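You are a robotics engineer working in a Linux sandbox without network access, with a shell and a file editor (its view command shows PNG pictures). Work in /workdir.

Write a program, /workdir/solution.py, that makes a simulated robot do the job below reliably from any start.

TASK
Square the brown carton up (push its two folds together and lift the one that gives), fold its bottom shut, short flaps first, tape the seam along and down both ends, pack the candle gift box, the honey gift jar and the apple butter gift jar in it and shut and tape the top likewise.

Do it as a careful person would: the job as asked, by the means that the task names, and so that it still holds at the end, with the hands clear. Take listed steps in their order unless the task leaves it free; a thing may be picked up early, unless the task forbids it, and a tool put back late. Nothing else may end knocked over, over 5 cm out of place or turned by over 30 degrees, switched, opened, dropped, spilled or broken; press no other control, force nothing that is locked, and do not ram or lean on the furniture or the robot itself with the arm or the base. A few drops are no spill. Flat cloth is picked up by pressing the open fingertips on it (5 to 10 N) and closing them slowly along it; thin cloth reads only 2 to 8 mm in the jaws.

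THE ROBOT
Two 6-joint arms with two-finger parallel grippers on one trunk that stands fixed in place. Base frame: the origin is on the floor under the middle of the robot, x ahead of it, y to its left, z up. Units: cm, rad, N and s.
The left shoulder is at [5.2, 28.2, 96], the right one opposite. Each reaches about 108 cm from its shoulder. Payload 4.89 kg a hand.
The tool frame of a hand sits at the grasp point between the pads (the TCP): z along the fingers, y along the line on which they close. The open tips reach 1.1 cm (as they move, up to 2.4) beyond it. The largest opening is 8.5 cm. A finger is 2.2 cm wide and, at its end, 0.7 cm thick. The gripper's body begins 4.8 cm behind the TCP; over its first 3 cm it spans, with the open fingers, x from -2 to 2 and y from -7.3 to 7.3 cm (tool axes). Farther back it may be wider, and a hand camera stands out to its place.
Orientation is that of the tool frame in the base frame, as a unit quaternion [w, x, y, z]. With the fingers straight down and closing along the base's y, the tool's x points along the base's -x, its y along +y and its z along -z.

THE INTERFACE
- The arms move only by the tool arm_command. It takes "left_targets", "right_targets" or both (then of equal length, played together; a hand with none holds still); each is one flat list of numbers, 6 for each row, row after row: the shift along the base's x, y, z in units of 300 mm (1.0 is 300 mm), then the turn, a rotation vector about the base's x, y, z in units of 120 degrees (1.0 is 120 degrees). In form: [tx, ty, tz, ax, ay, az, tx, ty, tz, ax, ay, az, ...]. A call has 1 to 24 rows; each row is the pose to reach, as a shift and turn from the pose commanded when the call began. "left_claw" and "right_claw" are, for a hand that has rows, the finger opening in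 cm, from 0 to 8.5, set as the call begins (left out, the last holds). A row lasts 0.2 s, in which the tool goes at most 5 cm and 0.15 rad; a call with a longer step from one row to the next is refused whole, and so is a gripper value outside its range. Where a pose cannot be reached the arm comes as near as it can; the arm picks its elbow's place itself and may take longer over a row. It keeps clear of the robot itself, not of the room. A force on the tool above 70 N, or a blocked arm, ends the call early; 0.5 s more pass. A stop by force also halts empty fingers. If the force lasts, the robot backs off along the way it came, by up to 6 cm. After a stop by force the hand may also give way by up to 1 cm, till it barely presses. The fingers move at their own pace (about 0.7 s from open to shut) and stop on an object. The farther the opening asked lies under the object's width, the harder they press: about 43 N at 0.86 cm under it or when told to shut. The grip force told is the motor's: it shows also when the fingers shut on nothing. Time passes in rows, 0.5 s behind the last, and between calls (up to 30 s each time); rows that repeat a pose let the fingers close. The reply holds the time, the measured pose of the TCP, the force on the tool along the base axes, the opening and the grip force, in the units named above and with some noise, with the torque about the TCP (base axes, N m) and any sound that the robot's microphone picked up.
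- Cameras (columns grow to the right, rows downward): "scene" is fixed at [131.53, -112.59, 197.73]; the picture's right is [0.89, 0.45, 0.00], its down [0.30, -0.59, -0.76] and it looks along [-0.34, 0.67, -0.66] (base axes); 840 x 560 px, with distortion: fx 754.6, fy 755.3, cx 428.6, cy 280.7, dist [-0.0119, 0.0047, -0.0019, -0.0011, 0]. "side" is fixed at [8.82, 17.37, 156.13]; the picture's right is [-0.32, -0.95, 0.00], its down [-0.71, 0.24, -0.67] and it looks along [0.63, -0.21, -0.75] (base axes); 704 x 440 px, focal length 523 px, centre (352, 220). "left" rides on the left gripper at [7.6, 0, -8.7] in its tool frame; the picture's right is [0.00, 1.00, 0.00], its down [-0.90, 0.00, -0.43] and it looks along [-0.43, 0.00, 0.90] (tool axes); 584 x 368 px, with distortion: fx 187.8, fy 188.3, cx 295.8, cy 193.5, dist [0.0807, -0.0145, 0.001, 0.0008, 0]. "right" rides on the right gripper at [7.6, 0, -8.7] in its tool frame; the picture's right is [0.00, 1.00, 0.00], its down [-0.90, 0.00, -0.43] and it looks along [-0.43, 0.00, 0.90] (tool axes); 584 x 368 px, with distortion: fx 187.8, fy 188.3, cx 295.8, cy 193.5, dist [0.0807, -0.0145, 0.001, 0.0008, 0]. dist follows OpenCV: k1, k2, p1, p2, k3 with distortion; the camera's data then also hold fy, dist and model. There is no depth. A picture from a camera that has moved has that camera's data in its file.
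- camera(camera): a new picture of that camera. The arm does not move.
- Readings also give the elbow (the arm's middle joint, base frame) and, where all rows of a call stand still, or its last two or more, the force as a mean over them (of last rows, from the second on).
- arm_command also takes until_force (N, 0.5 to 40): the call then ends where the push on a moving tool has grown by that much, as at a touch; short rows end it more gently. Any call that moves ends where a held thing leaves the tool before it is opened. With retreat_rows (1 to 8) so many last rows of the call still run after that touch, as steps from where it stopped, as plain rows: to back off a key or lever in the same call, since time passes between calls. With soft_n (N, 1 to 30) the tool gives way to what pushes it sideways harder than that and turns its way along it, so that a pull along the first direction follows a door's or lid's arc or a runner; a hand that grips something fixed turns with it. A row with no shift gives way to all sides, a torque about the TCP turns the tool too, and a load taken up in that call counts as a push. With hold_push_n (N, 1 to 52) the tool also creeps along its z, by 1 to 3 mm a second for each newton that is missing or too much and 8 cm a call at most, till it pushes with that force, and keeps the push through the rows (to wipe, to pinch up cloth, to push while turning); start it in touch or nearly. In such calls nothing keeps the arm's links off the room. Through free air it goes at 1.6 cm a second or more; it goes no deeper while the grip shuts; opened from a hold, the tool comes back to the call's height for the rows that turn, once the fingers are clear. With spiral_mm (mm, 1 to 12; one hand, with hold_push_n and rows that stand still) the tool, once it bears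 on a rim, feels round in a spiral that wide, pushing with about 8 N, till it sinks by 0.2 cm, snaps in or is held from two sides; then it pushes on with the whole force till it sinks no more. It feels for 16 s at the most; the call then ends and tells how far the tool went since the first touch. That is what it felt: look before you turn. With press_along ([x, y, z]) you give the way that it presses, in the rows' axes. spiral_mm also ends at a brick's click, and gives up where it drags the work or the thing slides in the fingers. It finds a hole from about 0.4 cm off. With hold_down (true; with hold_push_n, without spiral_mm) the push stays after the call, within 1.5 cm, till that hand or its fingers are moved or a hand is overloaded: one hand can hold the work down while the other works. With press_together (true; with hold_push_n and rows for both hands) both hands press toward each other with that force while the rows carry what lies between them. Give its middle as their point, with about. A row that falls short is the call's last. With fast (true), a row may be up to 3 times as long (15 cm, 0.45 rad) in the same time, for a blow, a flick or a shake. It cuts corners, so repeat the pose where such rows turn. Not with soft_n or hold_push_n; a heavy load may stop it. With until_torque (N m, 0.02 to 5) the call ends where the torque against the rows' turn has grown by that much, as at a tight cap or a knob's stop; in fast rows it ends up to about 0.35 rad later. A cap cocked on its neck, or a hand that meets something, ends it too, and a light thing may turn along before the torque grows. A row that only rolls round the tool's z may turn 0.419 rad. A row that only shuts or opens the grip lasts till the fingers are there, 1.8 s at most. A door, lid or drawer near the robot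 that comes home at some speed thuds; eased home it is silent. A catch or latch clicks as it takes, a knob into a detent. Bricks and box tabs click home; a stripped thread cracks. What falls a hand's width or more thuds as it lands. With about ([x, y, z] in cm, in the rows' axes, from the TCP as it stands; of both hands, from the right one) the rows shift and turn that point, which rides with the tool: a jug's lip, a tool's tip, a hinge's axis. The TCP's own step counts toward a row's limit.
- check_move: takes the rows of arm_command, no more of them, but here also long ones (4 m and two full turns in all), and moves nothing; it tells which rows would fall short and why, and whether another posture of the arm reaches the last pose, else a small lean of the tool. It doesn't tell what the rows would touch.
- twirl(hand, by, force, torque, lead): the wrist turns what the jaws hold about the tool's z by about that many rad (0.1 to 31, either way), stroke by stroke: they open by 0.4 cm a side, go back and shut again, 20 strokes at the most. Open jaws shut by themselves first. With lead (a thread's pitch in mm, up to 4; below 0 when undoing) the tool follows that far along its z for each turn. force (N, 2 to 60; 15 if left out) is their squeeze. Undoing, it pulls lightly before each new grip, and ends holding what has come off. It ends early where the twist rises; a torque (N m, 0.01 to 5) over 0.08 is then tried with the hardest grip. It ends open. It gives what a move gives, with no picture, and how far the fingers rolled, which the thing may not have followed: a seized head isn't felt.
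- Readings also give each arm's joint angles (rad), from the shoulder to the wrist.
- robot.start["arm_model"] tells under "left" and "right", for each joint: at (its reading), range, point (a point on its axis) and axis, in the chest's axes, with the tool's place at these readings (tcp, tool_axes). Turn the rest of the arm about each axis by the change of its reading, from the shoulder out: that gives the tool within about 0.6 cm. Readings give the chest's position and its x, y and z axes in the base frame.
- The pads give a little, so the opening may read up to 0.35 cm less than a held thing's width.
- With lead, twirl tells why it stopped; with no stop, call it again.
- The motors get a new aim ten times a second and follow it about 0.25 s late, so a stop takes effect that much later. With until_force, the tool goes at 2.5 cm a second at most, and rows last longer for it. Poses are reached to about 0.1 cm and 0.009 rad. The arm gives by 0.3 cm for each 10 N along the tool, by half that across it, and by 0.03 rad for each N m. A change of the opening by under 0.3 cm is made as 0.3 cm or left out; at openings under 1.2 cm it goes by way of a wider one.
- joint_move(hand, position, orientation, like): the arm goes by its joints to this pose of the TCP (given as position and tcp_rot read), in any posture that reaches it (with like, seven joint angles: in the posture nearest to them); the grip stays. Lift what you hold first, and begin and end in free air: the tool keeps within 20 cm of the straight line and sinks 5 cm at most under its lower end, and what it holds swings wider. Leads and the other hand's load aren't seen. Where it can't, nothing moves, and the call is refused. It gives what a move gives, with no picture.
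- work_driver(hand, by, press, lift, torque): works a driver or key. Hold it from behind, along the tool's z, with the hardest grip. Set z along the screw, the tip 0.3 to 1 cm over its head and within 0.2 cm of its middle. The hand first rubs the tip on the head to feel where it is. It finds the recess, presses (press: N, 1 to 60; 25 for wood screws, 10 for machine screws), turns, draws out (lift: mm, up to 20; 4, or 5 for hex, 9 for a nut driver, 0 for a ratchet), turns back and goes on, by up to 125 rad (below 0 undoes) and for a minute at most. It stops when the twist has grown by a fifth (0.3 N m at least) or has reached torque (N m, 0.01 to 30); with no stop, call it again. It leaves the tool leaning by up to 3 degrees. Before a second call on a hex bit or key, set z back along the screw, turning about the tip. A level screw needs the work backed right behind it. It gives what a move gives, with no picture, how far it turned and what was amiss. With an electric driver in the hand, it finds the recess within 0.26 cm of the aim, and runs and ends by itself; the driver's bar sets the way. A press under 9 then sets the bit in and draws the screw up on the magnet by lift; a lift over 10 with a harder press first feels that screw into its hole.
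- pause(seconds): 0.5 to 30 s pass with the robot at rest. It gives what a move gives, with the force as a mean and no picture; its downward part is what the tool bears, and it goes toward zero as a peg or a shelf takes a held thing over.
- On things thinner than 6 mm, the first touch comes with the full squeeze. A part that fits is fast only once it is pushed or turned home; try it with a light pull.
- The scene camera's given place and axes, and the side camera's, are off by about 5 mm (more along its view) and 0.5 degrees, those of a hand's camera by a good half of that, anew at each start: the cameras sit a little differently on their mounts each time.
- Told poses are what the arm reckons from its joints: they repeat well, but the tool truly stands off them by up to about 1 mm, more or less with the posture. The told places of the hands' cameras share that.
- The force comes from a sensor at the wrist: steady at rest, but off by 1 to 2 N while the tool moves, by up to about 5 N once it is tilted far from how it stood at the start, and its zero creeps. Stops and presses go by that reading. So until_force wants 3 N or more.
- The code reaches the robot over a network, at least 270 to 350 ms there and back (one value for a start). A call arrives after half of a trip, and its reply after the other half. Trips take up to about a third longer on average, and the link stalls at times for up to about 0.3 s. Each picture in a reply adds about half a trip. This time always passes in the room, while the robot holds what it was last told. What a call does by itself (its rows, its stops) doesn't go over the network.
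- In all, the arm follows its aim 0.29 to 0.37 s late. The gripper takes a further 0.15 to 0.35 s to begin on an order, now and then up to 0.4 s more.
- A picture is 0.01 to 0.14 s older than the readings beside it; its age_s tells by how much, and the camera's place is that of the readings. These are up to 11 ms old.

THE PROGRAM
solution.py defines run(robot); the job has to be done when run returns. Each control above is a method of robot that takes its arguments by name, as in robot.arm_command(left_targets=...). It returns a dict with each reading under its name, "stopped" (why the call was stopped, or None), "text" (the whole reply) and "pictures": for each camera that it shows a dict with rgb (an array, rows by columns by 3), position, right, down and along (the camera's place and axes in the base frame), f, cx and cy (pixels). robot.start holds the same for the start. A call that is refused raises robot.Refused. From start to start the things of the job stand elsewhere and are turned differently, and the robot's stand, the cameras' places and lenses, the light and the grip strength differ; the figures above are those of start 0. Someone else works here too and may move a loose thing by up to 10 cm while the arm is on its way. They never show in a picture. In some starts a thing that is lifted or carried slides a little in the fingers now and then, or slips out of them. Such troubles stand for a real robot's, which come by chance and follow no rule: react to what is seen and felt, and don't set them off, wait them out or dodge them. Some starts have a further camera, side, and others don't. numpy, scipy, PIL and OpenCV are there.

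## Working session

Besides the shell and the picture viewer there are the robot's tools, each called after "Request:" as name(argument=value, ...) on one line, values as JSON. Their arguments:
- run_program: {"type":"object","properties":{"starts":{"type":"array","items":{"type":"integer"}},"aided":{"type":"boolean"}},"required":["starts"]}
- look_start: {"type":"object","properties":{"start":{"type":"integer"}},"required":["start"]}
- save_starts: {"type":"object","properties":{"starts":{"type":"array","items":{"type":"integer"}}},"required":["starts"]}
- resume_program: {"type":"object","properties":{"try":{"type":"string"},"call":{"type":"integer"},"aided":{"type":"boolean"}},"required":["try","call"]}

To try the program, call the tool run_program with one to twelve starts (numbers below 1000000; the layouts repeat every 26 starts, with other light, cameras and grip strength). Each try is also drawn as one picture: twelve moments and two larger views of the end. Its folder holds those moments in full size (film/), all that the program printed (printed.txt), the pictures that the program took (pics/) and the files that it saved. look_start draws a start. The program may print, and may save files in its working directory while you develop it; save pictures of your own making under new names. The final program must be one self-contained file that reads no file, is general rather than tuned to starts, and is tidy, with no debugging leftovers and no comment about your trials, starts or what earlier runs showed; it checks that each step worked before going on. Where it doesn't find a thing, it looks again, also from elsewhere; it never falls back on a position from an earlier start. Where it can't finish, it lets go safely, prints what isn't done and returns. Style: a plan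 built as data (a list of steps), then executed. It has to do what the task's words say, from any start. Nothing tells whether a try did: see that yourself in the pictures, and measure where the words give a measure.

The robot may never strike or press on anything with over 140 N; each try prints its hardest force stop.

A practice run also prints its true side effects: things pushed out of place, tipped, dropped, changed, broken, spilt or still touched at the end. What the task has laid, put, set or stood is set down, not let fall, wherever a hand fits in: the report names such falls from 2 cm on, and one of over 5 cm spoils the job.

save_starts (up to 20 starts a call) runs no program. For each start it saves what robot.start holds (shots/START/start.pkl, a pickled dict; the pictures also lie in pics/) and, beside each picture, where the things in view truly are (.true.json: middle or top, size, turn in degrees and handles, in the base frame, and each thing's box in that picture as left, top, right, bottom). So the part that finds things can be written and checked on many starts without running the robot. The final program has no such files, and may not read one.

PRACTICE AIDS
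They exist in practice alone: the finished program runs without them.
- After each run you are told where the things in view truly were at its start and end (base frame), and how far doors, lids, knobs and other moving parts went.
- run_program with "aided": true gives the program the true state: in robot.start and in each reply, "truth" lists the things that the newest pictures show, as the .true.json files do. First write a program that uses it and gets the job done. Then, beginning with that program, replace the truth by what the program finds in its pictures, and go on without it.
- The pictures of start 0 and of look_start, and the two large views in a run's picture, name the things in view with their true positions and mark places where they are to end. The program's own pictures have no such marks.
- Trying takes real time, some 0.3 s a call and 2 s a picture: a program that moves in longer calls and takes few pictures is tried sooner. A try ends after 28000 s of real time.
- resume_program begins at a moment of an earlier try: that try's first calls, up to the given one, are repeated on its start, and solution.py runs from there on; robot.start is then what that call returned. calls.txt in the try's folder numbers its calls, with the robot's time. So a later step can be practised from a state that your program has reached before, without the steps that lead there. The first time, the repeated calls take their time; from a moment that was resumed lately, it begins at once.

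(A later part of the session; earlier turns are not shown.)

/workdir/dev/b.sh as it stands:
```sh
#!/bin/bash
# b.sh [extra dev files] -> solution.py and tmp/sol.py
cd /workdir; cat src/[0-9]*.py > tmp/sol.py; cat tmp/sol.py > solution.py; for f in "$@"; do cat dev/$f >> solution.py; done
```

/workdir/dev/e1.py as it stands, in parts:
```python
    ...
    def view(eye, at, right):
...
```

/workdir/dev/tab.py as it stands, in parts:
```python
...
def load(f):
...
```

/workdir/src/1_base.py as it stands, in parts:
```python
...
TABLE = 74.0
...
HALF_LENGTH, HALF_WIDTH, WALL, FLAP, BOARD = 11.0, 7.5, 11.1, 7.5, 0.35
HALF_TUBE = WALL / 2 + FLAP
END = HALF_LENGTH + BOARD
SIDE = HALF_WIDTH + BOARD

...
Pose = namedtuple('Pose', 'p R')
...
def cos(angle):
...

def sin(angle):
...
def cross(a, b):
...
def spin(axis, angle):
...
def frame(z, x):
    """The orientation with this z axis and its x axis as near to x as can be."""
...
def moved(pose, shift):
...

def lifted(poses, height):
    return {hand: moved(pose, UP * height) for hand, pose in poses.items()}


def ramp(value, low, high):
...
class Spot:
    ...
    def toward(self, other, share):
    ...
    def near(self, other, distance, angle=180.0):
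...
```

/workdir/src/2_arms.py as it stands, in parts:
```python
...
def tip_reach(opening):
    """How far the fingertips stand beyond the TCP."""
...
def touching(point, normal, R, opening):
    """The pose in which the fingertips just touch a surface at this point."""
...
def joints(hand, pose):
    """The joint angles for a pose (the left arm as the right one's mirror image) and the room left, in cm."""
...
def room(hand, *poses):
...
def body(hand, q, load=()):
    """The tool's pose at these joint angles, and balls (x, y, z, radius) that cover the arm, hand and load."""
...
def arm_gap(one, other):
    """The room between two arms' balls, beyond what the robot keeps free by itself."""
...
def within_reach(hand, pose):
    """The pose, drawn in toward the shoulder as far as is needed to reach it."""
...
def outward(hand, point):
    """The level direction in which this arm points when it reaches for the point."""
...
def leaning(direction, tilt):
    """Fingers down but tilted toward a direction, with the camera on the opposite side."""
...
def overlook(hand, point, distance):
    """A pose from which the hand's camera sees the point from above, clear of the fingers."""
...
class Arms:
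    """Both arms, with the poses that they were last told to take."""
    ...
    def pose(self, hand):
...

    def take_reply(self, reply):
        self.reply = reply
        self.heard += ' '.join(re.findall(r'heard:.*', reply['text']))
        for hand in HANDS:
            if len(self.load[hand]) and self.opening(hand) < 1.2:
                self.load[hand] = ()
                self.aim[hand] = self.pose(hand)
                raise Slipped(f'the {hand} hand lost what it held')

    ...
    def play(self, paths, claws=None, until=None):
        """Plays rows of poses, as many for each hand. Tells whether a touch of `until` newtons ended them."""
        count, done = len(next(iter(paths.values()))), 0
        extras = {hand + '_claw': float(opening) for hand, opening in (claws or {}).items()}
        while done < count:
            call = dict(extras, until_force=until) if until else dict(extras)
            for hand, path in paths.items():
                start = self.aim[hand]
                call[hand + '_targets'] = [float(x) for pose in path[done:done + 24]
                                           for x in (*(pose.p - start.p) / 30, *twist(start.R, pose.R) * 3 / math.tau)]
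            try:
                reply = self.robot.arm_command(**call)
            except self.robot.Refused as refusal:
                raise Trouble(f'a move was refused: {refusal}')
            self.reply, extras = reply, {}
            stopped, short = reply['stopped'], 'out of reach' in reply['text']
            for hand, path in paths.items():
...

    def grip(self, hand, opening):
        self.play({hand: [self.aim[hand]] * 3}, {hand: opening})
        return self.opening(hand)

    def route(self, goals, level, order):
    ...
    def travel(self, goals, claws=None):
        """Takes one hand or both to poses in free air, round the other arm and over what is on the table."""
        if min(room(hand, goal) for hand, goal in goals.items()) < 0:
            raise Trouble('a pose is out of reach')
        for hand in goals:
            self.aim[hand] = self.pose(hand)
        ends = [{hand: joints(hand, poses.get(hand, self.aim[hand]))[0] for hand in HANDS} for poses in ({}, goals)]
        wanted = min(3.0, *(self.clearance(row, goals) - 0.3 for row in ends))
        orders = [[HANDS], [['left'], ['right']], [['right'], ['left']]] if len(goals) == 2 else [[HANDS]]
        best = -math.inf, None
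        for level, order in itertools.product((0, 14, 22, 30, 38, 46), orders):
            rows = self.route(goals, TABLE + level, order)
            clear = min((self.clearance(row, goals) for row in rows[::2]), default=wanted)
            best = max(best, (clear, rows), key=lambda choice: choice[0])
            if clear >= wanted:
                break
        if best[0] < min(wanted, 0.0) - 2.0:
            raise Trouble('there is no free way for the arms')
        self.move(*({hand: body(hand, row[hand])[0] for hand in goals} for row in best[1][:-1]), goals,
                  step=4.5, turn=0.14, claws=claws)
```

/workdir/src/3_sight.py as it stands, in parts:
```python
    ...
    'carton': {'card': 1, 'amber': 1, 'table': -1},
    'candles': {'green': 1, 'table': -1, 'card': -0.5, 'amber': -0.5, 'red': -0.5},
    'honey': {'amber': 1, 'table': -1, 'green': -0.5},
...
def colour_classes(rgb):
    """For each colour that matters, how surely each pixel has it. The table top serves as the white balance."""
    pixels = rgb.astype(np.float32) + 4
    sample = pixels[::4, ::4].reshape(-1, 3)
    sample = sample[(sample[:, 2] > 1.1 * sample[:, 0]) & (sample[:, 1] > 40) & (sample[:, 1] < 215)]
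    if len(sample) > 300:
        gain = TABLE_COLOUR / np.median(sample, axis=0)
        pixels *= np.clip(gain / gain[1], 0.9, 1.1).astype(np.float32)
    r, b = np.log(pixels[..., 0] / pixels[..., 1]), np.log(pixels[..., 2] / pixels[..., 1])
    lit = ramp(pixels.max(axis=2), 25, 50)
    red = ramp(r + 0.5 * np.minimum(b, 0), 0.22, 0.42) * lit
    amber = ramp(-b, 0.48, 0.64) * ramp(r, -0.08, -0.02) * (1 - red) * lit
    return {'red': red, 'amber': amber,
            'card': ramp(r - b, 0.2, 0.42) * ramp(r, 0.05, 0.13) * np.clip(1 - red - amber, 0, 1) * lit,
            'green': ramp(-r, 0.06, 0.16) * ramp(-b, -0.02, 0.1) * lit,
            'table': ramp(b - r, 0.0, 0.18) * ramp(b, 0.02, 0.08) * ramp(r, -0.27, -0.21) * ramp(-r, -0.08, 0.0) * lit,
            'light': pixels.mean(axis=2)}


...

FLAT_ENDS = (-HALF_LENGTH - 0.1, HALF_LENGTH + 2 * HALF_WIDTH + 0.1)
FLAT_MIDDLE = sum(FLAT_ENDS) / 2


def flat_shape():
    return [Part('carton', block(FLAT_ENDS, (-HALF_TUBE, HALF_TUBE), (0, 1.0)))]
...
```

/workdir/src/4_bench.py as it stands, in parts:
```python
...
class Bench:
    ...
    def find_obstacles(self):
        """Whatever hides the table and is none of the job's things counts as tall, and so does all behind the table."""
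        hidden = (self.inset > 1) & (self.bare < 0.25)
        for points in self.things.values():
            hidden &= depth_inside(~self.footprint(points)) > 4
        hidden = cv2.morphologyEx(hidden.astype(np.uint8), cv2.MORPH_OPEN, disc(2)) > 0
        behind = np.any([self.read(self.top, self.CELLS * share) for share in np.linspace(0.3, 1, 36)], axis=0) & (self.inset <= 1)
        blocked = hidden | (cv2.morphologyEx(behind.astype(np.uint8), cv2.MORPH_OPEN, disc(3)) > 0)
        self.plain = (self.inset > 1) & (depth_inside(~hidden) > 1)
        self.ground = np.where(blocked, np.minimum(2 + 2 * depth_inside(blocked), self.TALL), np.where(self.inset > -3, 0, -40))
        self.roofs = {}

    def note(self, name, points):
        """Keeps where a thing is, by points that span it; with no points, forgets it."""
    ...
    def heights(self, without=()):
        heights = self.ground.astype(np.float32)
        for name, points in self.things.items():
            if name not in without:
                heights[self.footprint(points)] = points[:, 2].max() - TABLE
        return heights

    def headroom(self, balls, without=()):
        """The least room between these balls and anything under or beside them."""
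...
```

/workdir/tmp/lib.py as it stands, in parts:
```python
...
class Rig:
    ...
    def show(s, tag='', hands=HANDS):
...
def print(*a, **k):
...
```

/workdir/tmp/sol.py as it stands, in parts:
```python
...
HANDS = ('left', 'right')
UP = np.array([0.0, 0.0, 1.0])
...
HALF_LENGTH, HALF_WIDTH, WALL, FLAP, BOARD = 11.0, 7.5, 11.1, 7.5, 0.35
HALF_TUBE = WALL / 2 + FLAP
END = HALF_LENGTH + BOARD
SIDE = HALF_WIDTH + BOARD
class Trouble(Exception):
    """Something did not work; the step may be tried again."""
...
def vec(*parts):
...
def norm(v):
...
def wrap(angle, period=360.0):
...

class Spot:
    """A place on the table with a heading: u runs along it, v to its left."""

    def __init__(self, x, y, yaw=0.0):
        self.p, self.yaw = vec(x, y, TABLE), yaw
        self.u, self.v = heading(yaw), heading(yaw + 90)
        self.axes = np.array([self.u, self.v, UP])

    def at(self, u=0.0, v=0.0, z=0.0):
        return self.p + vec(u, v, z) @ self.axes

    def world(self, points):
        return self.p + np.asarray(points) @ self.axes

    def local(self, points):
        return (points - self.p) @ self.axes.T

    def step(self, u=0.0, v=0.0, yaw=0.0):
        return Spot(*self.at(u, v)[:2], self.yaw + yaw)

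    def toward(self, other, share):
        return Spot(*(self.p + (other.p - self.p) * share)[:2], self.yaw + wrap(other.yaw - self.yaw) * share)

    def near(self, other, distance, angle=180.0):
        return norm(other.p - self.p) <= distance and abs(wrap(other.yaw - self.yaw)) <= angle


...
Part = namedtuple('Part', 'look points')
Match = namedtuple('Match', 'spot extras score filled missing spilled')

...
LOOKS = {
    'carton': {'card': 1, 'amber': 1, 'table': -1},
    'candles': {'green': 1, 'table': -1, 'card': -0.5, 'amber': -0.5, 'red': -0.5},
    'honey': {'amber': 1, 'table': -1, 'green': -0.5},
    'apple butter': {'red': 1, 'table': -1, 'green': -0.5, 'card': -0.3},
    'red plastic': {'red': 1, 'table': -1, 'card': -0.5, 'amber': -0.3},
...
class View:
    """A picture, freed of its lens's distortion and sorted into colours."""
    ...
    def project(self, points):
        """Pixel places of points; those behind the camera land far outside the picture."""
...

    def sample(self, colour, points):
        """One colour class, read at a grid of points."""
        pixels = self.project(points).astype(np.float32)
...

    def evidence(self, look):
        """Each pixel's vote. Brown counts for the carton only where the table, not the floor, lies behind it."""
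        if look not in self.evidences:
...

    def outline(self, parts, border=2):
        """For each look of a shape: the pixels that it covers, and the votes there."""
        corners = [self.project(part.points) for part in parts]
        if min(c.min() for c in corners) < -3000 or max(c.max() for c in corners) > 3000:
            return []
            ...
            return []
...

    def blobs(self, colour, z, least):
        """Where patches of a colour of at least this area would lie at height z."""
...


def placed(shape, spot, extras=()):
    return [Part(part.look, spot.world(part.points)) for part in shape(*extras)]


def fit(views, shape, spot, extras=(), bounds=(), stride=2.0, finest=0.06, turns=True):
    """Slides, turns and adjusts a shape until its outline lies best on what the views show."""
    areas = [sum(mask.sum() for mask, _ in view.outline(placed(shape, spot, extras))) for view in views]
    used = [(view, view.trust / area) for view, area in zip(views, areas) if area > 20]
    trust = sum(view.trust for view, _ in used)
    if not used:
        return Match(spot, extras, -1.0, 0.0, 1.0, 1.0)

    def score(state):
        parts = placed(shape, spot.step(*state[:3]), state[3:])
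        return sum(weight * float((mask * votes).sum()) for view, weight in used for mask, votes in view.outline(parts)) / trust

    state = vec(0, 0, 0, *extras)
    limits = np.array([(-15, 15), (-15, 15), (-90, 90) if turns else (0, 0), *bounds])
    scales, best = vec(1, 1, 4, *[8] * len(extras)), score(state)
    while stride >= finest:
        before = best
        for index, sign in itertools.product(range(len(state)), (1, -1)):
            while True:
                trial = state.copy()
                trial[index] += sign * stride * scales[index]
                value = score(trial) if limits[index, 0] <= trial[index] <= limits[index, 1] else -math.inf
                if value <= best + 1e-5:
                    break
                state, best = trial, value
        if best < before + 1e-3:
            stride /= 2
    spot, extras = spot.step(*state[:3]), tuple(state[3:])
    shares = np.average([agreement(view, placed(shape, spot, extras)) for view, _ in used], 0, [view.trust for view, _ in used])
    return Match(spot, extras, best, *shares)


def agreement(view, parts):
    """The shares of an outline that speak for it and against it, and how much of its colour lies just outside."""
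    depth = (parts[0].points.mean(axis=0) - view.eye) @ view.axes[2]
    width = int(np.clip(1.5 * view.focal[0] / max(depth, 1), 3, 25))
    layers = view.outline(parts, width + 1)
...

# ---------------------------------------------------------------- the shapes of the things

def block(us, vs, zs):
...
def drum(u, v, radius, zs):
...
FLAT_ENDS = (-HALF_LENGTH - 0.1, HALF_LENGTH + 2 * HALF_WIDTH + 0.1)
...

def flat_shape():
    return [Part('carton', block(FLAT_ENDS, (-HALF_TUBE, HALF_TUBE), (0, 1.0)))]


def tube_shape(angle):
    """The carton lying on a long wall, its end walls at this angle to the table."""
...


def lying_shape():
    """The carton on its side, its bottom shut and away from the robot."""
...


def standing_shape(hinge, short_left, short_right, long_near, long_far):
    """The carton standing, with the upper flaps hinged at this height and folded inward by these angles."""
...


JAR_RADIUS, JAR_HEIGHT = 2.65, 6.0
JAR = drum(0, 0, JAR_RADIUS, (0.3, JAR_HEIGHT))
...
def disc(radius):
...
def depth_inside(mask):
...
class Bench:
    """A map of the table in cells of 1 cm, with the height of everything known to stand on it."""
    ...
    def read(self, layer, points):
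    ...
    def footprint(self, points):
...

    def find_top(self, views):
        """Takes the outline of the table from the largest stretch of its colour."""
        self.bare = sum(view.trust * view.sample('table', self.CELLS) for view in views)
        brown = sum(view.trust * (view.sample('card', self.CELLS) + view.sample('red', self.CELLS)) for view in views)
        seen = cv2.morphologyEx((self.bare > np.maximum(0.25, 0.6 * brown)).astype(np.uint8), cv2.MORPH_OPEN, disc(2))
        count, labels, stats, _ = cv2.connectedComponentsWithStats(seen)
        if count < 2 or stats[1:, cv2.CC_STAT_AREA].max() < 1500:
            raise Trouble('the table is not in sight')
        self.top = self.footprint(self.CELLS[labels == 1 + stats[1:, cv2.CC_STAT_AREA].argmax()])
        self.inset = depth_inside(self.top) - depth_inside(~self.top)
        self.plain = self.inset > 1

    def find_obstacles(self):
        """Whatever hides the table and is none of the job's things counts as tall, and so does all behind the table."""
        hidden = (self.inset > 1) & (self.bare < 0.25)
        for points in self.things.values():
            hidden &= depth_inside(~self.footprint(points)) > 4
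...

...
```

View /workdir/tmp/a.png

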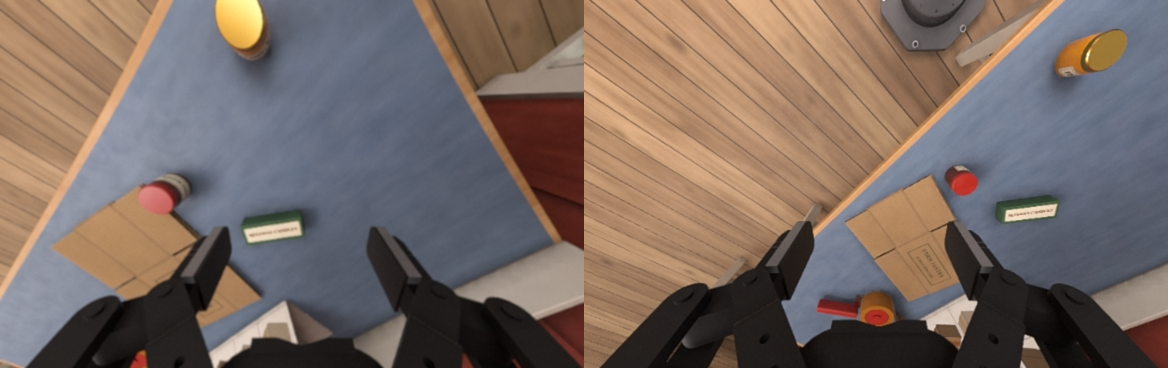

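```bash
cd /workdir/src; python3 - <<'E'
import re
s=open('1_base.py').read()
s=s.replace('''class Spot:''','''def climb(score, state, scales, limits, stride, finest):
    """Changes one number of the state at a time, in ever finer strides, for as long as the score grows."""
    best = score(state)
    while stride >= finest:
        before = best
        for index, sign in itertools.product(range(len(state)), (1, -1)):
            while True:
                trial = state.copy()
                trial[index] += sign * stride * scales[index]
                value = score(trial) if limits[index][0] <= trial[index] <= limits[index][1] else -math.inf
                if value <= best + 1e-5:
                    break
                state, best = trial, value
        if best < before + 1e-3:
            stride /= 2
    return state


class Spot:''')
open('1_base.py','w').write(s)

s=open('3_sight.py').read()
a=s.index("    def sample(self, colour, points):"); b=s.index("    def evidence(self, look):")
s=s[:a]+'''    def sample(self, layer, points):
        """A layer of the picture, read at a grid of points."""
        pixels = self.project(points).astype(np.float32)
        return cv2.remap(layer, pixels[..., 0], pixels[..., 1], cv2.INTER_LINEAR)

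'''+s[b:]
a=s.index("    def blobs("); b=s.index("# ---------------------------------------------------------------- the shapes")
s=s[:a].rstrip()+'''


def placed(shape, spot, extras=()):
    return [Part(part.look, spot.world(part.points)) for part in shape(*extras)]


def agreement(view, parts):
    """The shares of an outline that speak for it and against it, and how much of its colour lies just outside."""
    depth = (parts[0].points.mean(axis=0) - view.eye) @ view.axes[2]
    width = int(np.clip(1.5 * view.focal[0] / max(depth, 1), 3, 25))
    layers = view.outline(parts, width + 1)
    area = sum(mask.sum() for mask, _ in layers)
    if area < 20:
        return vec(0, 0, 0)
    whole = np.maximum.reduce([mask for mask, _ in layers])
    rim = cv2.dilate(whole, np.ones((2 * width + 1,) * 2, np.uint8)) - cv2.dilate(whole, np.ones((3, 3), np.uint8))
    return vec(sum((mask * np.maximum(votes, 0)).sum() for mask, votes in layers) / area,
               sum((mask * np.maximum(-votes, 0)).sum() for mask, votes in layers) / area,
               (rim * np.maximum(layers[0][1], 0)).sum() / (rim.sum() + 1e-6))


def judge(views, kind, spot, extras):
    """How well a thing at this spot agrees with the views in which anything of the spot is to be seen."""
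    parts = placed(kind.shape, spot, extras)
    shares = np.array([agreement(view, parts) for view in views])
    weights = [view.trust * min(1.0, 4 * share[:2].sum()) + 1e-6 for view, share in zip(views, shares)]
    filled, missing, spilled = np.average(shares, 0, weights)
    return Match(kind, spot, extras, filled - missing - spilled, filled > kind.filled and missing + spilled < 0.4 * filled)


def fit(views, kind, spot, extras=None, stride=2.0, finest=0.06):
    """Slides, turns and adjusts a shape until its outline lies best on what the views show."""
    extras = kind.extras if extras is None else extras
    areas = [sum(mask.sum() for mask, _ in view.outline(placed(kind.shape, spot, extras))) for view in views]
    used = [(view, view.trust / area) for view, area in zip(views, areas) if area > 20]

    def score(state):
        parts = placed(kind.shape, spot.step(*state[:3]), state[3:])
        return sum(weight * float((mask * votes).sum()) for view, weight in used for mask, votes in view.outline(parts))

    limits = [(-15, 15), (-15, 15), (-90, 90) if kind.period else (0, 0), *kind.bounds]
    state = climb(score, vec(0, 0, 0, *extras), (1, 1, 4, *[8] * len(extras)), limits, stride, finest)
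    return judge(views, kind, spot.step(*state[:3]), tuple(state[3:]))


def best_of(matches):
    return max(matches, key=lambda match: (match.sound, match.score))


def search(views, kind, allowed):
    """The best fit of a thing anywhere in the allowed cells of the table."""
    mark = kind.shape(*kind.extras)[0]
    centre, span = mark.points.mean(axis=0), np.ptp(mark.points, axis=0)
    cells = Bench.CELLS + UP * centre[2]
    votes = sum(view.trust * view.sample(np.maximum(view.evidence(mark.look), 0), cells) for view in views)
    votes = cv2.GaussianBlur(votes * allowed, (0, 0), span[:2].min() / 3)
    seeds = []
    for _ in range(4):
        peak = cells[np.unravel_index(votes.argmax(), votes.shape)]
        votes[np.linalg.norm(cells - peak, axis=2) < 6] = 0
        seeds += [Spot(*peak[:2], yaw).step(*-centre[:2]) for yaw in range(0, kind.period or 1, 30)]
    seeds.sort(key=lambda seed: -judge(views, kind, seed, kind.extras).score)
    rough = best_of([fit(views, kind, seed, finest=0.9) for seed in seeds[:4]])
    return fit(views, kind, rough.spot, rough.extras, stride=1.0)


'''+s[b:]
s=s.replace("Match = namedtuple('Match', 'spot extras score filled missing spilled')","""Kind = namedtuple('Kind', 'name shape period filled extras bounds', defaults=((), ()))
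Match = namedtuple('Match', 'kind spot extras score sound')""")
a=s.index("def lying_shape")
b=s.index("def standing_shape")
s=s[:a]+s[b:]
a=s.index("def flat_shape"); b=s.index("def tube_shape")
s=s[:a]+'''def rigid(*parts):
    return lambda: parts


'''+s[b:]
a=s.index("JAR_RADIUS, JAR_HEIGHT")
s=s[:a]+'''def standing_carton(hinge):
    return Kind('carton', partial(standing_shape, hinge), 180, 0.45, (0, 0, 0, 0), [(-70, 90)] * 4)


# The heights of the upper hinges of the standing carton.
BOTTOM_HINGE, TOP_HINGE = 18.45, 11.2
FLAT = Kind('carton', rigid(Part('carton', block(FLAT_ENDS, (-HALF_TUBE, HALF_TUBE), (0, 1.0)))), 180, 0.45)
TUBE = Kind('carton', tube_shape, 360, 0.45, (85,), [(2, 105)])
LYING = Kind('carton', rigid(Part('carton', block((-END, END), (-HALF_TUBE, WALL / 2 + BOARD), (0, 2 * SIDE)))), 180, 0.45)
BOTTOM_UP, UPRIGHT = standing_carton(BOTTOM_HINGE), standing_carton(TOP_HINGE)

JAR_RADIUS, JAR_HEIGHT = 2.65, 6.0
JAR = drum(0, 0, JAR_RADIUS, (0.3, JAR_HEIGHT))
CANDLES = Kind('candle gift box', rigid(Part('candles', block((-6, 6), (-2.4, 2.4), (0, 3.2)))), 180, 0.2)
HONEY = Kind('honey gift jar', rigid(Part('honey', JAR)), 0, 0.3)
APPLE_BUTTER = Kind('apple butter gift jar', rigid(Part('apple butter', JAR)), 0, 0.3)

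# The tape gun lying on the table: u runs from the middle of its handle toward the roller.
GUN_AXIS_HEIGHT, ROLL, ROLLER, ROLLER_RADIUS = 2.9, (12.7, 2.9), vec(23.35, -3.45, 0), 1.25
GUN = Kind('tape gun', rigid(Part('red plastic', drum(*ROLL, 3.8, (5.3,))),
                             Part('red plastic', block((-6.2, 6.9), (-1.0, 1.0), (1.3, 4.5))),
                             Part('tape', drum(*ROLL, 5.65, (0.5, 5.3))),
                             Part('unseen', drum(*ROLLER[:2], 1.5, (0, 5.8)))), 360, 0.4)


def extent(match):
    return np.vstack([part.points for part in placed(match.kind.shape, match.spot, match.extras)])


'''
s=s.replace('''        corners = [self.project(part.points) for part in parts]
''','''        parts = [part for part in parts if part.look in LOOKS]
        corners = [self.project(part.points) for part in parts]
''')
open('3_sight.py','w').write(s)

s=open('4_bench.py').read()
a=s.index("    def find_top"); b=s.index("    def find_obstacles")
s=s[:a]+'''    def find_top(self, views):
        """Takes the outline of the table from the large stretches of its colour."""
        def votes(colour):
            return sum(view.trust * view.sample(view.colours[colour], self.CELLS) for view in views)

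        self.bare = votes('table')
        seen = (self.bare > np.maximum(0.25, 0.6 * (votes('card') + votes('red')))).astype(np.uint8)
        _, labels, stats, _ = cv2.connectedComponentsWithStats(cv2.morphologyEx(seen, cv2.MORPH_OPEN, disc(3)))
        large = 1 + np.flatnonzero(stats[1:, cv2.CC_STAT_AREA] > 700)
        if not len(large):
            raise Trouble('the table is not in sight')
        self.top = self.footprint(self.CELLS[np.isin(labels, large)])
        self.inset = depth_inside(self.top) - depth_inside(~self.top)
        self.plain = self.inset > 1

'''+s[b:]
open('4_bench.py','w').write(s)
E
cd ..; dev/b.sh; cd tmp; cat > t3.py <<'E'
from sol import *
import pickle,time,json,glob,sys
def truth(s):
    T={}
    for f in glob.glob(f'../shots/{s}/pics/*.true.json'):
        d=json.load(open(f))
        for t in (d['things'] if isinstance(d,dict) else d): T[t['name']]=t
    return T
if __name__=='__main__':
  for s in range(26):
    d=pickle.load(open(f'../shots/{s}/start.pkl','rb')); b=Bench(); T=truth(s)
    t=time.time(); views=[View(p,b,1.0 if c in HANDS else 0.4) for c,p in d['pictures'].items() if c!='side']
    b.find_top(views); allowed=b.inset>-1; out=[]
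    for kind in (FLAT,GUN,CANDLES,HONEY,APPLE_BUTTER):
        m=search(views,kind,allowed)
        if m.sound: allowed=allowed&~b.footprint(extent(m))
        tr=T.get('brown carton' if kind is FLAT else kind.name)
        if tr:
            p=m.spot.p
            if kind is FLAT and abs(wrap(m.spot.yaw-tr['yaw']))>90: p=m.spot.at(15)
            e='%.1f/%.0f'%(norm(p[:2]-tr['centre'][:2]),wrap(m.spot.yaw-tr['yaw'],180) if kind.period else 0)
        else: e='(%.0f %.0f %.0f)'%(*m.spot.p[:2],wrap(m.spot.yaw))
        out.append('%s %.2f%s'%(e,m.score,'' if m.sound else '!'))
    print(s,' | '.join(out),'%.1fs'%(time.time()-t))
E
python3 t3.py
```

```text
0 0.6/0 0.82 | (102 -41 54) 0.50 | 0.3/1 0.16! | 0.5/0 0.47 | 44.3/0 0.59 0.8s
1 0.5/1 0.75 | (106 -52 53) 0.42 | 0.2/-0 0.16 | 0.6/0 0.55 | 0.4/0 0.73 0.7s
2 0.3/0 0.76 | (108 -54 39) 0.47 | 0.3/0 0.38 | 0.3/0 0.50 | 0.4/0 0.64 0.7s
3 (82 -24 73) 0.74 | (109 -54 72) 0.25! | 0.4/-0 0.34 | 0.5/0 0.49 | 0.4/0 0.76 0.7s
4 0.5/1 0.77 | (35 -89 6) 0.65 | 0.4/0 0.21! | 0.3/0 0.61 | 0.2/0 0.62 0.7s
5 0.4/0 0.70 | (110 -34 31) 0.31! | 0.7/-0 0.22 | 0.2/0 0.45 | 0.3/0 0.60 0.7s
6 0.3/-0 0.84 | (111 -38 64) 0.46 | 0.3/-0 0.22 | 0.4/0 0.51 | 0.3/0 0.57 0.7s
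7 0.7/1 0.73 | (116 -47 40) 0.48 | 0.1/0 0.29 | 0.3/0 0.63 | 0.2/0 0.56 0.7s
8 0.2/0 0.75 | (103 -49 49) 0.34! | 0.5/-2 0.26 | 0.5/0 0.55 | 0.4/0 0.74 0.7s
9 0.1/1 0.84 | (117 -42 69) 0.63 | 0.4/0 0.29 | 0.1/0 0.66 | 0.2/0 0.52 0.7s
10 (84 -26 108) 0.81 | (112 -45 61) 0.54 | 0.3/-1 0.21 | 0.1/0 0.60 | 0.2/0 0.75 0.7s
11 0.3/-0 0.70 | (118 -21 -165) 0.27 | 0.2/0 0.17 | 0.6/0 0.44 | 0.3/0 0.62 0.7s
12 0.5/-1 0.70 | (122 -40 170) 0.21! | 0.3/1 0.19 | 0.3/0 0.48 | 73.9/0 0.59 0.7s
13 0.3/0 0.68 | (39 -97 20) 0.62 | 0.2/0 0.19 | 0.2/0 0.63 | 0.2/0 0.76 0.6s
14 0.4/-0 0.74 | (104 -36 73) 0.47 | 0.3/-0 0.34 | 0.3/0 0.57 | 0.3/0 0.64 0.7s
15 0.6/-0 0.77 | (102 -44 -130) 0.20! | 0.3/1 0.16 | 0.7/0 0.48 | 0.4/0 0.49 0.6s
16 0.2/0 0.75 | (97 -37 60) 0.55 | 0.1/-0 0.24 | 0.2/0 0.37 | 0.2/0 0.43 0.6s
17 0.5/0 0.83 | (124 -36 111) 0.22! | 0.5/1 0.24 | 0.4/0 0.63 | 0.4/0 0.56 0.6s
18 0.1/-1 0.89 | (122 -31 150) 0.28! | 0.1/-0 0.20 | 0.1/0 0.44 | 0.2/0 0.63 0.6s
19 0.2/0 0.82 | (115 -36 75) 0.45 | 0.3/1 0.17 | 0.3/0 0.54 | 0.3/0 0.55 0.7s
20 0.4/0 0.81 | (120 -44 168) 0.33 | 0.3/0 0.37 | 0.3/0 0.65 | 0.3/0 0.77 0.7s
21 0.2/-1 0.83 | (108 -40 58) 0.46 | 0.4/-0 0.22 | 70.3/0 0.41 | 0.2/0 0.75 0.7s
22 0.6/-0 0.70 | (102 -49 55) 0.46 | 0.1/-0 0.13! | 0.2/0 0.64 | 0.2/0 0.74 0.7s
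23 0.1/0 0.89 | (96 -42 52) 0.45 | 0.3/-2 0.20 | 0.4/0 0.64 | 0.1/0 0.64 0.7s
24 0.2/1 0.83 | (130 -26 161) 0.24! | 0.2/-2 0.16! | 0.3/0 0.42 | 0.3/0 0.63 0.7s
25 0.6/0 0.83 | (57 16 -64) -0.12! | 0.4/0 0.20 | 0.6/0 0.41 | 0.6/0 0.65 0.7s
```

```bash
cd /workdir/src; python3 - <<'E'
s=open('2_arms.py').read()
s=s.replace('''            for hand, path in paths.items():
                self.aim[hand] = self.pose(hand) if stopped or short else path[done:done + 24][-1]
''','''            self.aim.update({hand: path[done:done + 24][-1] for hand, path in paths.items()})
            self.aim.update({hand: self.pose(hand) for hand in (HANDS if stopped else paths if short else ())})
''')
s=s.replace('''        for hand in goals:
            self.aim[hand] = self.pose(hand)
        ends =''','''        ends =''')
s=s.replace('''for row in best[1][:-1]), goals,
                  step=4.5, turn=0.14, claws=claws)
''','''for row in best[1][:-1]), goals, goals,
                  step=4.5, turn=0.14, claws=claws)
        self.aim.update({hand: self.pose(hand) for hand in goals})
''')
s=s.replace("if len(self.load[hand]) and self.opening(hand) < 1.2:\n                self.load[hand] = ()\n                self.aim[hand] = self.pose(hand)\n",
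"if self.load[hand] and not self.holds(hand):\n                self.load[hand] = ()\n")
s=s.replace('''    def take_reply(''','''    def holds(self, hand):
        return self.opening(hand) > 1.2 and self.reply[hand + '_grip_force'] > 3

    def take_reply(''')
s=s.replace('''    def grip(self, hand, opening):
        self.play({hand: [self.aim[hand]] * 3}, {hand: opening})
        return self.opening(hand)
''','''    def grip(self, hand, opening, width, load):
        """Shuts the fingers on a thing of this width; the load is given as balls in the tool's frame."""
        self.play({hand: [self.aim[hand]] * 4}, {hand: opening})
        if not self.holds(hand) or abs(self.opening(hand) - width) > 0.7:
            self.release(hand, 8.5)
            raise Trouble(f'the {hand} hand did not get hold of the thing')
        self.load[hand] = load

    def release(self, hand, opening):
        self.load[hand] = ()
        self.play({hand: [self.aim[hand]] * 3}, {hand: opening})
''')
s=s.replace('''def lifted(poses''','''def lifted(poses''')
open('2_arms.py','w').write(s)

s=open('3_sight.py').read()
s=s.replace("def search(views, kind, allowed):\n    \"\"\"The best fit of a thing anywhere in the allowed cells of the table.\"\"\"",
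"def search(views, kind, allowed, yaw=0.0):\n    \"\"\"The best fit of a thing anywhere in the allowed cells of the table, turned by half its period at the most.\"\"\"")
s=s.replace("seeds += [Spot(*peak[:2], yaw).step(*-centre[:2]) for yaw in range(0, kind.period or 1, 30)]",
"seeds += [Spot(*peak[:2], yaw + wrap(turn, kind.period or 360)).step(*-centre[:2]) for turn in range(0, kind.period or 1, 30)]")
s=s.replace('''FLAT_ENDS = (-HALF_LENGTH - 0.1, HALF_LENGTH + 2 * HALF_WIDTH + 0.1)
FLAT_MIDDLE = sum(FLAT_ENDS) / 2


''','')
s=s.replace("block(FLAT_ENDS, (-HALF_TUBE","block((-HALF_FLAT, HALF_FLAT), (-HALF_TUBE")
s=s.replace("tube_shape, 360","tube_shape, 180")
s=s.replace("'candles': {'green': 1, 'table': -1, 'card': -0.5, 'amber': -0.5, 'red': -0.5},","'candles': {'green': 1, 'table': -1, 'amber': -0.5, 'red': -0.5},\n    'label': {'pale': 1, 'table': -1},")
s=s.replace("            'light':","            'pale': ramp(pixels.min(axis=2), 120, 160) * ramp(r - b, 0.0, 0.06) * ramp(b - r, -0.4, -0.3),\n            'light':")
s=s.replace("rigid(Part('candles', block((-6, 6), (-2.4, 2.4), (0, 3.2)))), 180, 0.2)","rigid(Part('candles', block((-6, 6), (-2.4, 2.4), (0, 3.2))),\n                                        Part('label', block((-5, 5), (-1.5, 1.5), (3.2,)))), 180, 0.25)")
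open('3_sight.py','w').write(s)
s=open('1_base.py').read()
s=s.replace("HALF_TUBE = WALL / 2 + FLAP\n","HALF_TUBE = WALL / 2 + FLAP\nHALF_FLAT = HALF_LENGTH + HALF_WIDTH + 0.1\n")
open('1_base.py','w').write(s)

s=open('4_bench.py').read()
s=s.replace("np.where(self.inset > -3, 0, -40))","-40)")
s=s.replace('''        heights = self.ground.astype(np.float32)
''','''        heights = np.where((self.inset > -3) & ('table' not in without), np.maximum(self.ground, 0), self.ground).astype(np.float32)
''')
open('4_bench.py','w').write(s)
E
cat > 5_eyes.py <<'E'
# ---------------------------------------------------------------- finding the things

GOODS = (CANDLES, HONEY, APPLE_BUTTER)


def printed_end(views, spot):
    """The flat carton's spot, heading for the end with the printed wall: that is the fold which can rise."""
    grid = np.dstack([*np.meshgrid(np.arange(2, 14, 0.15), np.arange(-4.5, 4.5, 0.15)), np.full((60, 80), 1.2)])

    def roughness(way):
        total = 0.0
        for view in views:
            light, card = (view.sample(view.colours[name], way.world(grid)) for name in ('light', 'card'))
            shown = cv2.erode(cv2.blur(card, (9, 9)), disc(4)) > 0.6
            total += float((np.abs(light - cv2.blur(light, (9, 9))) / (light + 10))[shown].sum()) / max(shown.sum(), 1000)
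        return total

    return max((spot, spot.step(yaw=180)), key=roughness)


class Eyes:
    """Finds the things in pictures and keeps where they are."""

    def __init__(self, robot, arms, bench):
        self.robot, self.arms, self.bench = robot, arms, bench
        self.fixed = [camera for camera in robot.start['pictures'] if camera not in HANDS]
        self.known = {}

    def take(self, *cameras):
        return [View(self.robot.camera(camera=camera)['pictures'][camera], self.bench, 1.0 if camera in HANDS else 0.3)
                for camera in cameras]

    def keep(self, match):
        self.known[match.kind.name] = match
        self.bench.note(match.kind.name, extent(match))

    def expect(self, kind, spot, extras=None):
        """Notes where a thing should be now that it has been handled."""
        self.keep(Match(kind, spot, kind.extras if extras is None else extras, 0.0, False))

    def spot(self, kind):
        return self.known[kind.name].spot

    def survey(self, height=46):
        """Pictures of the whole table: of each quarter by a free hand, and by the fixed cameras."""
        cells = Bench.CELLS[self.bench.top & (np.linalg.norm(Bench.CELLS[..., :2], axis=2) < 135)]
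        along = np.linalg.svd(cells - cells.mean(axis=0), full_matrices=False)[2][0]
        quarters = [part.mean(axis=0) for part in np.array_split(cells[np.argsort(cells @ along * along[1])], 4)]
        views = []
        for right, left in ((0, 2), (1, 3)):
            goals = {hand: overlook(hand, quarters[index], height)
                     for hand, index in (('left', left), ('right', right)) if not self.arms.load[hand]}
            self.arms.travel(goals, dict.fromkeys(goals, 8.5))
            views += self.take(*goals)
        return views + self.take(*self.fixed)

    def seek(self, views, *kinds):
        """Looks for a thing, in any of its forms, wherever no other thing is known to be. Tells whether it is found."""
        name, allowed = kinds[0].name, self.bench.inset > -2
        for other, points in self.bench.things.items():
            if other != name:
                allowed = allowed & ~self.bench.footprint(points)
        yaw = self.known[name].spot.yaw if name in self.known else 0.0
        match = best_of([search(views, kind, allowed, yaw) for kind in kinds])
        if match.sound:
            self.keep(match)
        return match.sound

    def take_stock(self):
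        """Maps the table and finds all that the job needs."""
        views = self.take(*HANDS, *self.fixed)
        self.bench.find_top(views)
        self.bench.find_obstacles()
        for height in (46, 36, 54):
            views += self.survey(height)
            self.bench.find_top(views)
            missing = [kind.name for kind in (FLAT, GUN, *GOODS) if not self.seek(views, kind)]
            if not missing:
                self.bench.find_obstacles()
                self.expect(FLAT, printed_end(views, self.spot(FLAT)))
                return
        raise Trouble('not found: ' + ', '.join(missing))

    def inspect(self, stations, *kinds, tolerance=3.0):
        """Looks at a thing from near, from the poses that `stations` gives for it, and follows it if it has moved."""
        for _ in range(4):
            before = self.known[kinds[0].name]
            goals = stations(before)
            self.arms.travel(goals, dict.fromkeys(goals, 8.5))
            views = self.take(*goals)
            match = best_of([fit(views, kind, before.spot, before.extras if kind is before.kind else None) for kind in kinds])
            if match.sound:
                self.keep(match)
                if match.spot.near(before.spot, tolerance, 12) and match.kind is before.kind:
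                    return match
            elif not self.seek(views + self.take(*self.fixed), *kinds):
                self.seek(self.survey(), *kinds)
        raise Trouble(f'the {kinds[0].name} is not to be seen as it should be')


E
cat > 6_poses.py <<'E'
# ---------------------------------------------------------------- where the hands go at the carton
# A spot is the middle of the carton's footprint. The left hand works on its -u end and its +v side.

def at_ends(spot):
    return ('left', -spot.u), ('right', spot.u)


def at_sides(spot):
    return ('left', spot.v), ('right', -spot.v)


def watch_poses(match):
    """Both hands looking at the carton from its ends."""
    if match.kind is FLAT:
        return {hand: overlook(hand, match.spot.p + vec(0, side, 0), 30) for hand, side in (('left', 17), ('right', -17))}
    top = extent(match)[:, 2].max() - TABLE
    return {hand: within_reach(hand, Pose(match.spot.at(z=max(top, 15) + 7) + out * 19, leaning(-out, 28)))
            for hand, out in at_ends(match.spot)}


def slide_poses(spot, way, reach):
    """Shut fingertips on the flat carton, on either side of its middle."""
    line = spot.step(yaw=way)
    return {hand: touching(line.at(z=1.3) + out * reach, UP, leaning(-out, 12), 0) for hand, out in at_ends(line)}


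def heel_pose(spot, lean, gap=0.0):
    """The left fingers at the foot of the fold that stays on the table."""
    R = leaning(spot.u, lean)
    return Pose(spot.at(-HALF_LENGTH - gap, 0, 0.05 + 2.3 * sin(lean)) - R @ vec(-1.1, 0, tip_reach(5)), R)


def fold_pose(spot, angle, press=0.0, depth=1.6):
    """The right fingers against the fold that rises, with the end walls at this angle to the table."""
    lean = float(np.interp(angle, [60, 85, 105, 115], [0, 25, 45, 55]))
    R, normal = leaning(spot.u, -lean) @ np.diag([-1, -1, 1]), spot.u * cos(lean) + UP * sin(lean)
    fold = spot.at(HALF_LENGTH + 2 * HALF_WIDTH * cos(angle), 0, BOARD + 2 * HALF_WIDTH * sin(angle))
    fold += normal * (BOARD * max(sin(angle - lean), sin(lean)) - press)
    return Pose(fold - R @ vec(-1.1, 0, tip_reach(5) - depth), R)


CLAMP_CLAWS = {'left': 6.0, 'right': 0.0}


def clamp_poses(spot, height, share, gap):
    """The hands against the end walls, part way through a quarter turn: the left one drives, the right is the pivot."""
    rolls = {'left': 45 - 90 * share, 'right': 44 - 44 * share}
    return {hand: touching(spot.at(z=height) + out * (END + gap), out,
                           frame(-out * cos(60) - spin(spot.u, rolls[hand]) @ UP * sin(60), out), CLAMP_CLAWS[hand])
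            for hand, out in at_ends(spot)}


def flap_pose(hinge, out, angle, radius, lean, opening, gap):
    """Fingertips on the outside of a flap that is folded inward by this angle."""
    along, normal = UP * cos(angle) - out * sin(angle), out * cos(angle) + UP * sin(angle)
    R = leaning(-out, lean)
    if angle < -lean:
        return Pose(hinge + along * FLAP + R @ vec(1.45 + gap, 0, 2.0 - tip_reach(opening)), R)
    return touching(hinge + along * radius + normal * (BOARD + gap), normal, R, opening)


def short_flap_poses(spot, hinge, angle, gap=0.0):
    return {hand: flap_pose(spot.at(z=hinge - 0.05) + out * HALF_LENGTH, out, angle, 5.5 - max(angle, 0) / 145, 22, 3, gap)
            for hand, out in at_ends(spot)}


def long_flap_poses(spot, hinge, angle, gap=0.0):
    return {hand: flap_pose(spot.at(z=hinge + 0.15) + out * HALF_WIDTH, out, angle, 5.5 - max(angle, 0) / 100, 25, 6, gap)
            for hand, out in at_sides(spot)}


def spread_poses(spot, angle, gap=0.0):
    """Fingertips on the insides of the long top flaps, which are folded outward by this angle."""
    poses = {}
    for (hand, out), (_, aside) in zip(at_sides(spot), at_ends(spot)):
        along, normal = UP * cos(angle) + out * sin(angle), UP * sin(angle) - out * cos(angle)
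        point = spot.at(z=TOP_HINGE + 0.1) + out * HALF_WIDTH + aside * 4 + along * 5.8 + normal * gap
        poses[hand] = touching(point, normal, frame(-UP, out), 3)
    return poses


def straddle(spot, hinge, angle):
    """The pose and opening in which the left hand holds both long flaps at this angle, a finger on each."""
    opening = min(8.5, 2 * (HALF_WIDTH - 5.6 * sin(angle) + BOARD * cos(angle)))
    return touching(spot.at(-3, 0, hinge + 5.6 * cos(angle) + BOARD * sin(angle)), UP, leaning(spot.u, 25), opening), opening


def pin_pose(spot, top):
    """The left fingertips on the shut carton, beside the tape and out of the gun's way."""
    return touching(spot.at(-4, 5.8, top), UP, frame(spot.u * 1.19 - spot.v * 1.43 - UP, spot.v), 0)


# The hand in the gun's frame, and the gun as balls in the hand's frame.
GUN_GRIP = Pose(vec(3.5, 0, 0.4), frame(vec(1, 0, -1), vec(1, 0, 1)))
GUN_LOAD = [(*(vec(u, v, 0) - GUN_GRIP.p) @ GUN_GRIP.R, radius)
            for u, v, radius in ((-4.5, 0, 2.4), (*ROLL, 5.8), (18.5, -1, 3.2), (22.5, -2.8, 3.0))]


def gun_grip_pose(spot):
    return Pose(spot.world(GUN_GRIP.p + UP * GUN_AXIS_HEIGHT), spot.axes.T @ GUN_GRIP.R)


def roller_pose(spot, u, z, facing, press, lean, roller=ROLLER):
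    """The right hand bearing with the gun's roller on the point (u, z) of a face, allowing for how the grip gives.

    The face looks toward +u at 0 and up at 90. The gun hangs straight down at a lean of 0.
    """
    normal, along = spot.u * cos(facing) + UP * sin(facing), spot.u * sin(lean) - UP * cos(lean)
    across = cross(-spot.v, along)
    give = press * (0.04 * along * (along @ normal) + 0.12 * across * (across @ normal))
    axes = np.column_stack([along, across, -spot.v])
    origin = spot.at(u, 0, z) + normal * ROLLER_RADIUS - give - axes @ roller
    return Pose(origin + axes @ GUN_GRIP.p, axes @ GUN_GRIP.R)


# How each gift is held: its width, and the TCP's place on it. How it is packed: the TCP's place, and the tool's tilt.
Handling = namedtuple('Handling', 'width offset height radius place tilt')
HANDLING = {CANDLES.name: Handling(4.8, 2.0, 3.2, 6.5, (5.2, 2.0, 1.3), 14),
            HONEY.name: Handling(5.35, 0.0, 5.3, 2.7, (-0.6, 3.3, 0.4), 0),
            APPLE_BUTTER.name: Handling(5.35, 0.0, 5.3, 2.7, (-0.6, -3.3, 0.4), 0)}


def packed_pose(spot, name):
    how = HANDLING[name]
    return Pose(spot.at(*how.place) + UP * how.height, spin(-spot.v, how.tilt) @ frame(-UP, -spot.v * np.sign(how.place[1])))


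# ---------------------------------------------------------------- choosing where to work

Station = namedtuple('Station', 'poses load', defaults=((),))


def squaring_stations(flat):
    spot = flat.step(-HALF_WIDTH)
    return [Station({'left': heel_pose(spot, 0, 1.5), 'right': fold_pose(spot, 0, -1.5, 0.3)}),
            Station({'left': heel_pose(spot, 38, 0.5), 'right': fold_pose(spot, 105)}),
            Station({'right': fold_pose(spot, 135)}),
            Station(clamp_poses(spot, SIDE, 0, 3))]


def making_stations(spot):
    stations = [Station(clamp_poses(spot, height, share, 3)) for height, share in ((SIDE, 0), (HALF_TUBE, 0), (HALF_TUBE, 1), (6, 1))]
    for hinge, wide in ((BOTTOM_HINGE, 0), (TOP_HINGE, -55)):
        top = hinge + 0.4
        stations += [Station(short_flap_poses(spot, hinge, angle, gap)) for angle, gap in ((0, 3), (140, 0))]
        stations += [Station(long_flap_poses(spot, hinge, angle, gap)) for angle, gap in ((wide, 2), (90, 0))]
        stations += [Station({'left': straddle(spot, hinge, 90)[0], 'right': roller_pose(spot, *place)}, GUN_LOAD)
                     for place in ((END + 4, top - 6, 0, 0, 0), (3, top, 90, 0, 0))]
        stations += [Station({'left': pin_pose(spot, top), 'right': roller_pose(spot, *place)}, GUN_LOAD)
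                     for place in ((-4, top, 90, 0, 20), (-END, top - 1, 180, 0, 56), (-END - 3, top - 6, 180, 0, 50))]
    stations += [Station(spread_poses(spot, angle)) for angle in (0, 80)]
    return stations + [Station({'left': packed_pose(spot, kind.name)}) for kind in GOODS]


def carpet(spot, half_u, half_v):
    """Small balls that cover a rectangle on the table."""
    points = spot.world(block(np.linspace(-half_u, half_u, 11), np.linspace(-half_v, half_v, 8), (1,)))
    return np.column_stack([points, np.full(len(points), 0.5)])


def bodies(station):
    return [body(hand, joints(hand, pose)[0], station.load if hand == 'right' else ())[1] for hand, pose in station.poses.items()]


class Planner:
    """Chooses where the carton is squared and made up, and where gifts that are in the way wait meanwhile."""
    MOVABLE = ('table', 'carton', *HANDLING)

    def __init__(self, eyes, bench):
        self.eyes, self.bench = eyes, bench
        self.square = self.work = self.busy = None

    def margins(self, stations, without=MOVABLE):
        """For each station the least room: to the joints' limits, between the arms, and to what is on the table."""
        margins = []
        for station in stations:
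            balls = bodies(station)
            margins.append(min(self.bench.headroom(np.vstack(balls), without), arm_gap(*balls) if len(balls) == 2 else math.inf,
                               *(room(hand, pose) for hand, pose in station.poses.items())))
        return np.array(margins)

    def support(self, spot, half_u, half_v):
        return self.bench.read(self.bench.inset, spot.world(block((-half_u, half_u), (-half_v, half_v), (0,)))).min()

    def squaring_margins(self, flat):
        return np.append(self.margins(squaring_stations(flat)),
                         [self.support(flat, HALF_FLAT + 2, 4), self.support(flat, HALF_FLAT, HALF_TUBE) + 5,
                          self.bench.headroom(carpet(flat, HALF_FLAT, HALF_TUBE), self.MOVABLE) + 1])

    def making_margins(self, spot):
        return np.append(self.margins(making_stations(spot)),
                         [self.support(spot, END, HALF_TUBE) + 1, self.bench.headroom(carpet(spot, END, 16), self.MOVABLE)])

    def slide_route(self, start, goal):
        """The spots through which the flat carton passes, turning on the way or at its end, and the room round it."""
        routes = [[start.toward(goal, share) for share in np.linspace(0, 1, 9)]]
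        shifted = Spot(*goal.p[:2], start.yaw)
        routes.append([a.toward(b, share) for a, b in ((start, shifted), (shifted, goal)) for share in np.linspace(0, 1, 5)])
        rooms = [min(3.0, *(self.bench.headroom(carpet(spot, HALF_FLAT, HALF_TUBE), self.MOVABLE) for spot in route[2:]))
                 for route in routes]
        return routes[int(np.argmax(rooms))], max(rooms)

    def best_spot(self, worth, start):
        """Starts from the best of a few spots that face the robot, on the way from the start to before its chest."""
        seeds = [Spot(*start.toward(Spot(60, -5), share).p[:2], yaw) for share in (0, 0.4, 0.8) for yaw in (-45, -65, -85)]
        seed = max(seeds, key=worth)
        return seed.step(*climb(lambda state: worth(seed.step(*state)), vec(0, 0, 0), (1, 1, 3), [(-40, 40)] * 3, 4, 1))

    def choose(self):
        flat = self.eyes.spot(FLAT)

        def ease(margins):
            return -float((np.maximum(4 - margins, 0) ** 2).sum())

        def squaring_worth(spot):
            return (ease(np.append(self.squaring_margins(spot), self.slide_route(flat, spot)[1] + 1))
                    - 0.1 * norm(spot.p - flat.p) - 0.03 * abs(wrap(spot.yaw - flat.yaw)))

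        self.square = flat if self.squaring_margins(flat).min() >= 2 else self.best_spot(squaring_worth, flat)
        tube = self.square.step(-HALF_WIDTH)
        self.work = self.best_spot(lambda spot: ease(self.making_margins(spot)) - 0.1 * norm(spot.p - tube.p), tube)
        if min(self.squaring_margins(self.square).min(), self.making_margins(self.work).min()) < 0:
            raise Trouble('there is no place on the table where the arms can work on the carton')
        balls = [ball for station in squaring_stations(self.square) + making_stations(self.work) for ball in bodies(station)]
        balls += [carpet(spot, HALF_FLAT, HALF_TUBE) for spot in self.slide_route(flat, self.square)[0]]
        balls += [carpet(tube.toward(self.work, share), END + 4, 16) for share in (0, 0.5, 1)]
        balls = np.vstack(balls)
        self.busy = balls[balls[:, 2] - balls[:, 3] < TABLE + 12]

    def elbow_room(self, places, radius):
        """The room between gifts at these places and all that moves while the carton is made up."""
        aside = np.linalg.norm(places[:, None, :2] - self.busy[None, :, :2], axis=2) - radius
        return (np.hypot(np.maximum(aside, 0), np.maximum(self.busy[:, 2] - TABLE - JAR_HEIGHT, 0)) - self.busy[:, 3]).min(axis=1)

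    def in_the_way(self, kind):
        spot, radius = self.eyes.spot(kind), HANDLING[kind.name].radius
        return self.elbow_room(spot.p[None], radius)[0] < 2.5 or room('left', Pose(spot.at(z=4), leaning(outward('left', spot.p), 0))) < 2

    def parking(self, kind, hand):
        """The nearest free place that is out of the way and within reach."""
        radius, heights = HANDLING[kind.name].radius, self.bench.heights(('table', kind.name))
        free = (self.bench.inset > radius + 3) & (depth_inside(heights <= 0) > radius + 7)
        places = Bench.CELLS[::2, ::2][free[::2, ::2]]
        places = places[self.elbow_room(places, radius) > 4.5]
        for place in sorted(places, key=lambda place: norm(place - self.eyes.spot(kind).p)):
            poses = {arm: Pose(place + UP * 4, leaning(outward(arm, place), 0)) for arm in {hand, 'left'}}
            if self.margins([Station({arm: pose}) for arm, pose in poses.items()], ('table', kind.name)).min() > 3:
                return place
        raise Trouble(f'there is no free place for the {kind.name}')


E
cat > ../dev/d1.py <<'E'
def run(robot):
    bench = Bench(); arms = Arms(robot, bench); eyes = Eyes(robot, arms, bench)
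    views = eyes.take(*HANDS, *eyes.fixed); bench.find_top(views); bench.find_obstacles()
    eyes.survey()
E
cd ..; dev/b.sh d1.py; cd tmp; python3 t3.py 2>&1 | awk -F'|' '{print $3}' | tr '\n' ' '
```

```text
 0.2/1 0.36   0.2/-0 0.32   0.3/0 0.49   0.4/-0 0.50   0.4/0 0.37   0.6/-1 0.40   0.3/-0 0.34   0.1/0 0.45   0.4/-1 0.39   0.4/0 0.44   0.2/-1 0.39   0.2/0 0.31   0.3/1 0.39   0.2/-0 0.35   0.4/-0 0.49   0.4/1 0.28   0.1/-0 0.38   0.4/1 0.44   0.1/0 0.40   0.3/1 0.32   0.3/0 0.51   0.4/-0 0.41   0.2/0 0.30   0.1/-0 0.33   0.1/-1 0.32   0.4/0 0.35  
```

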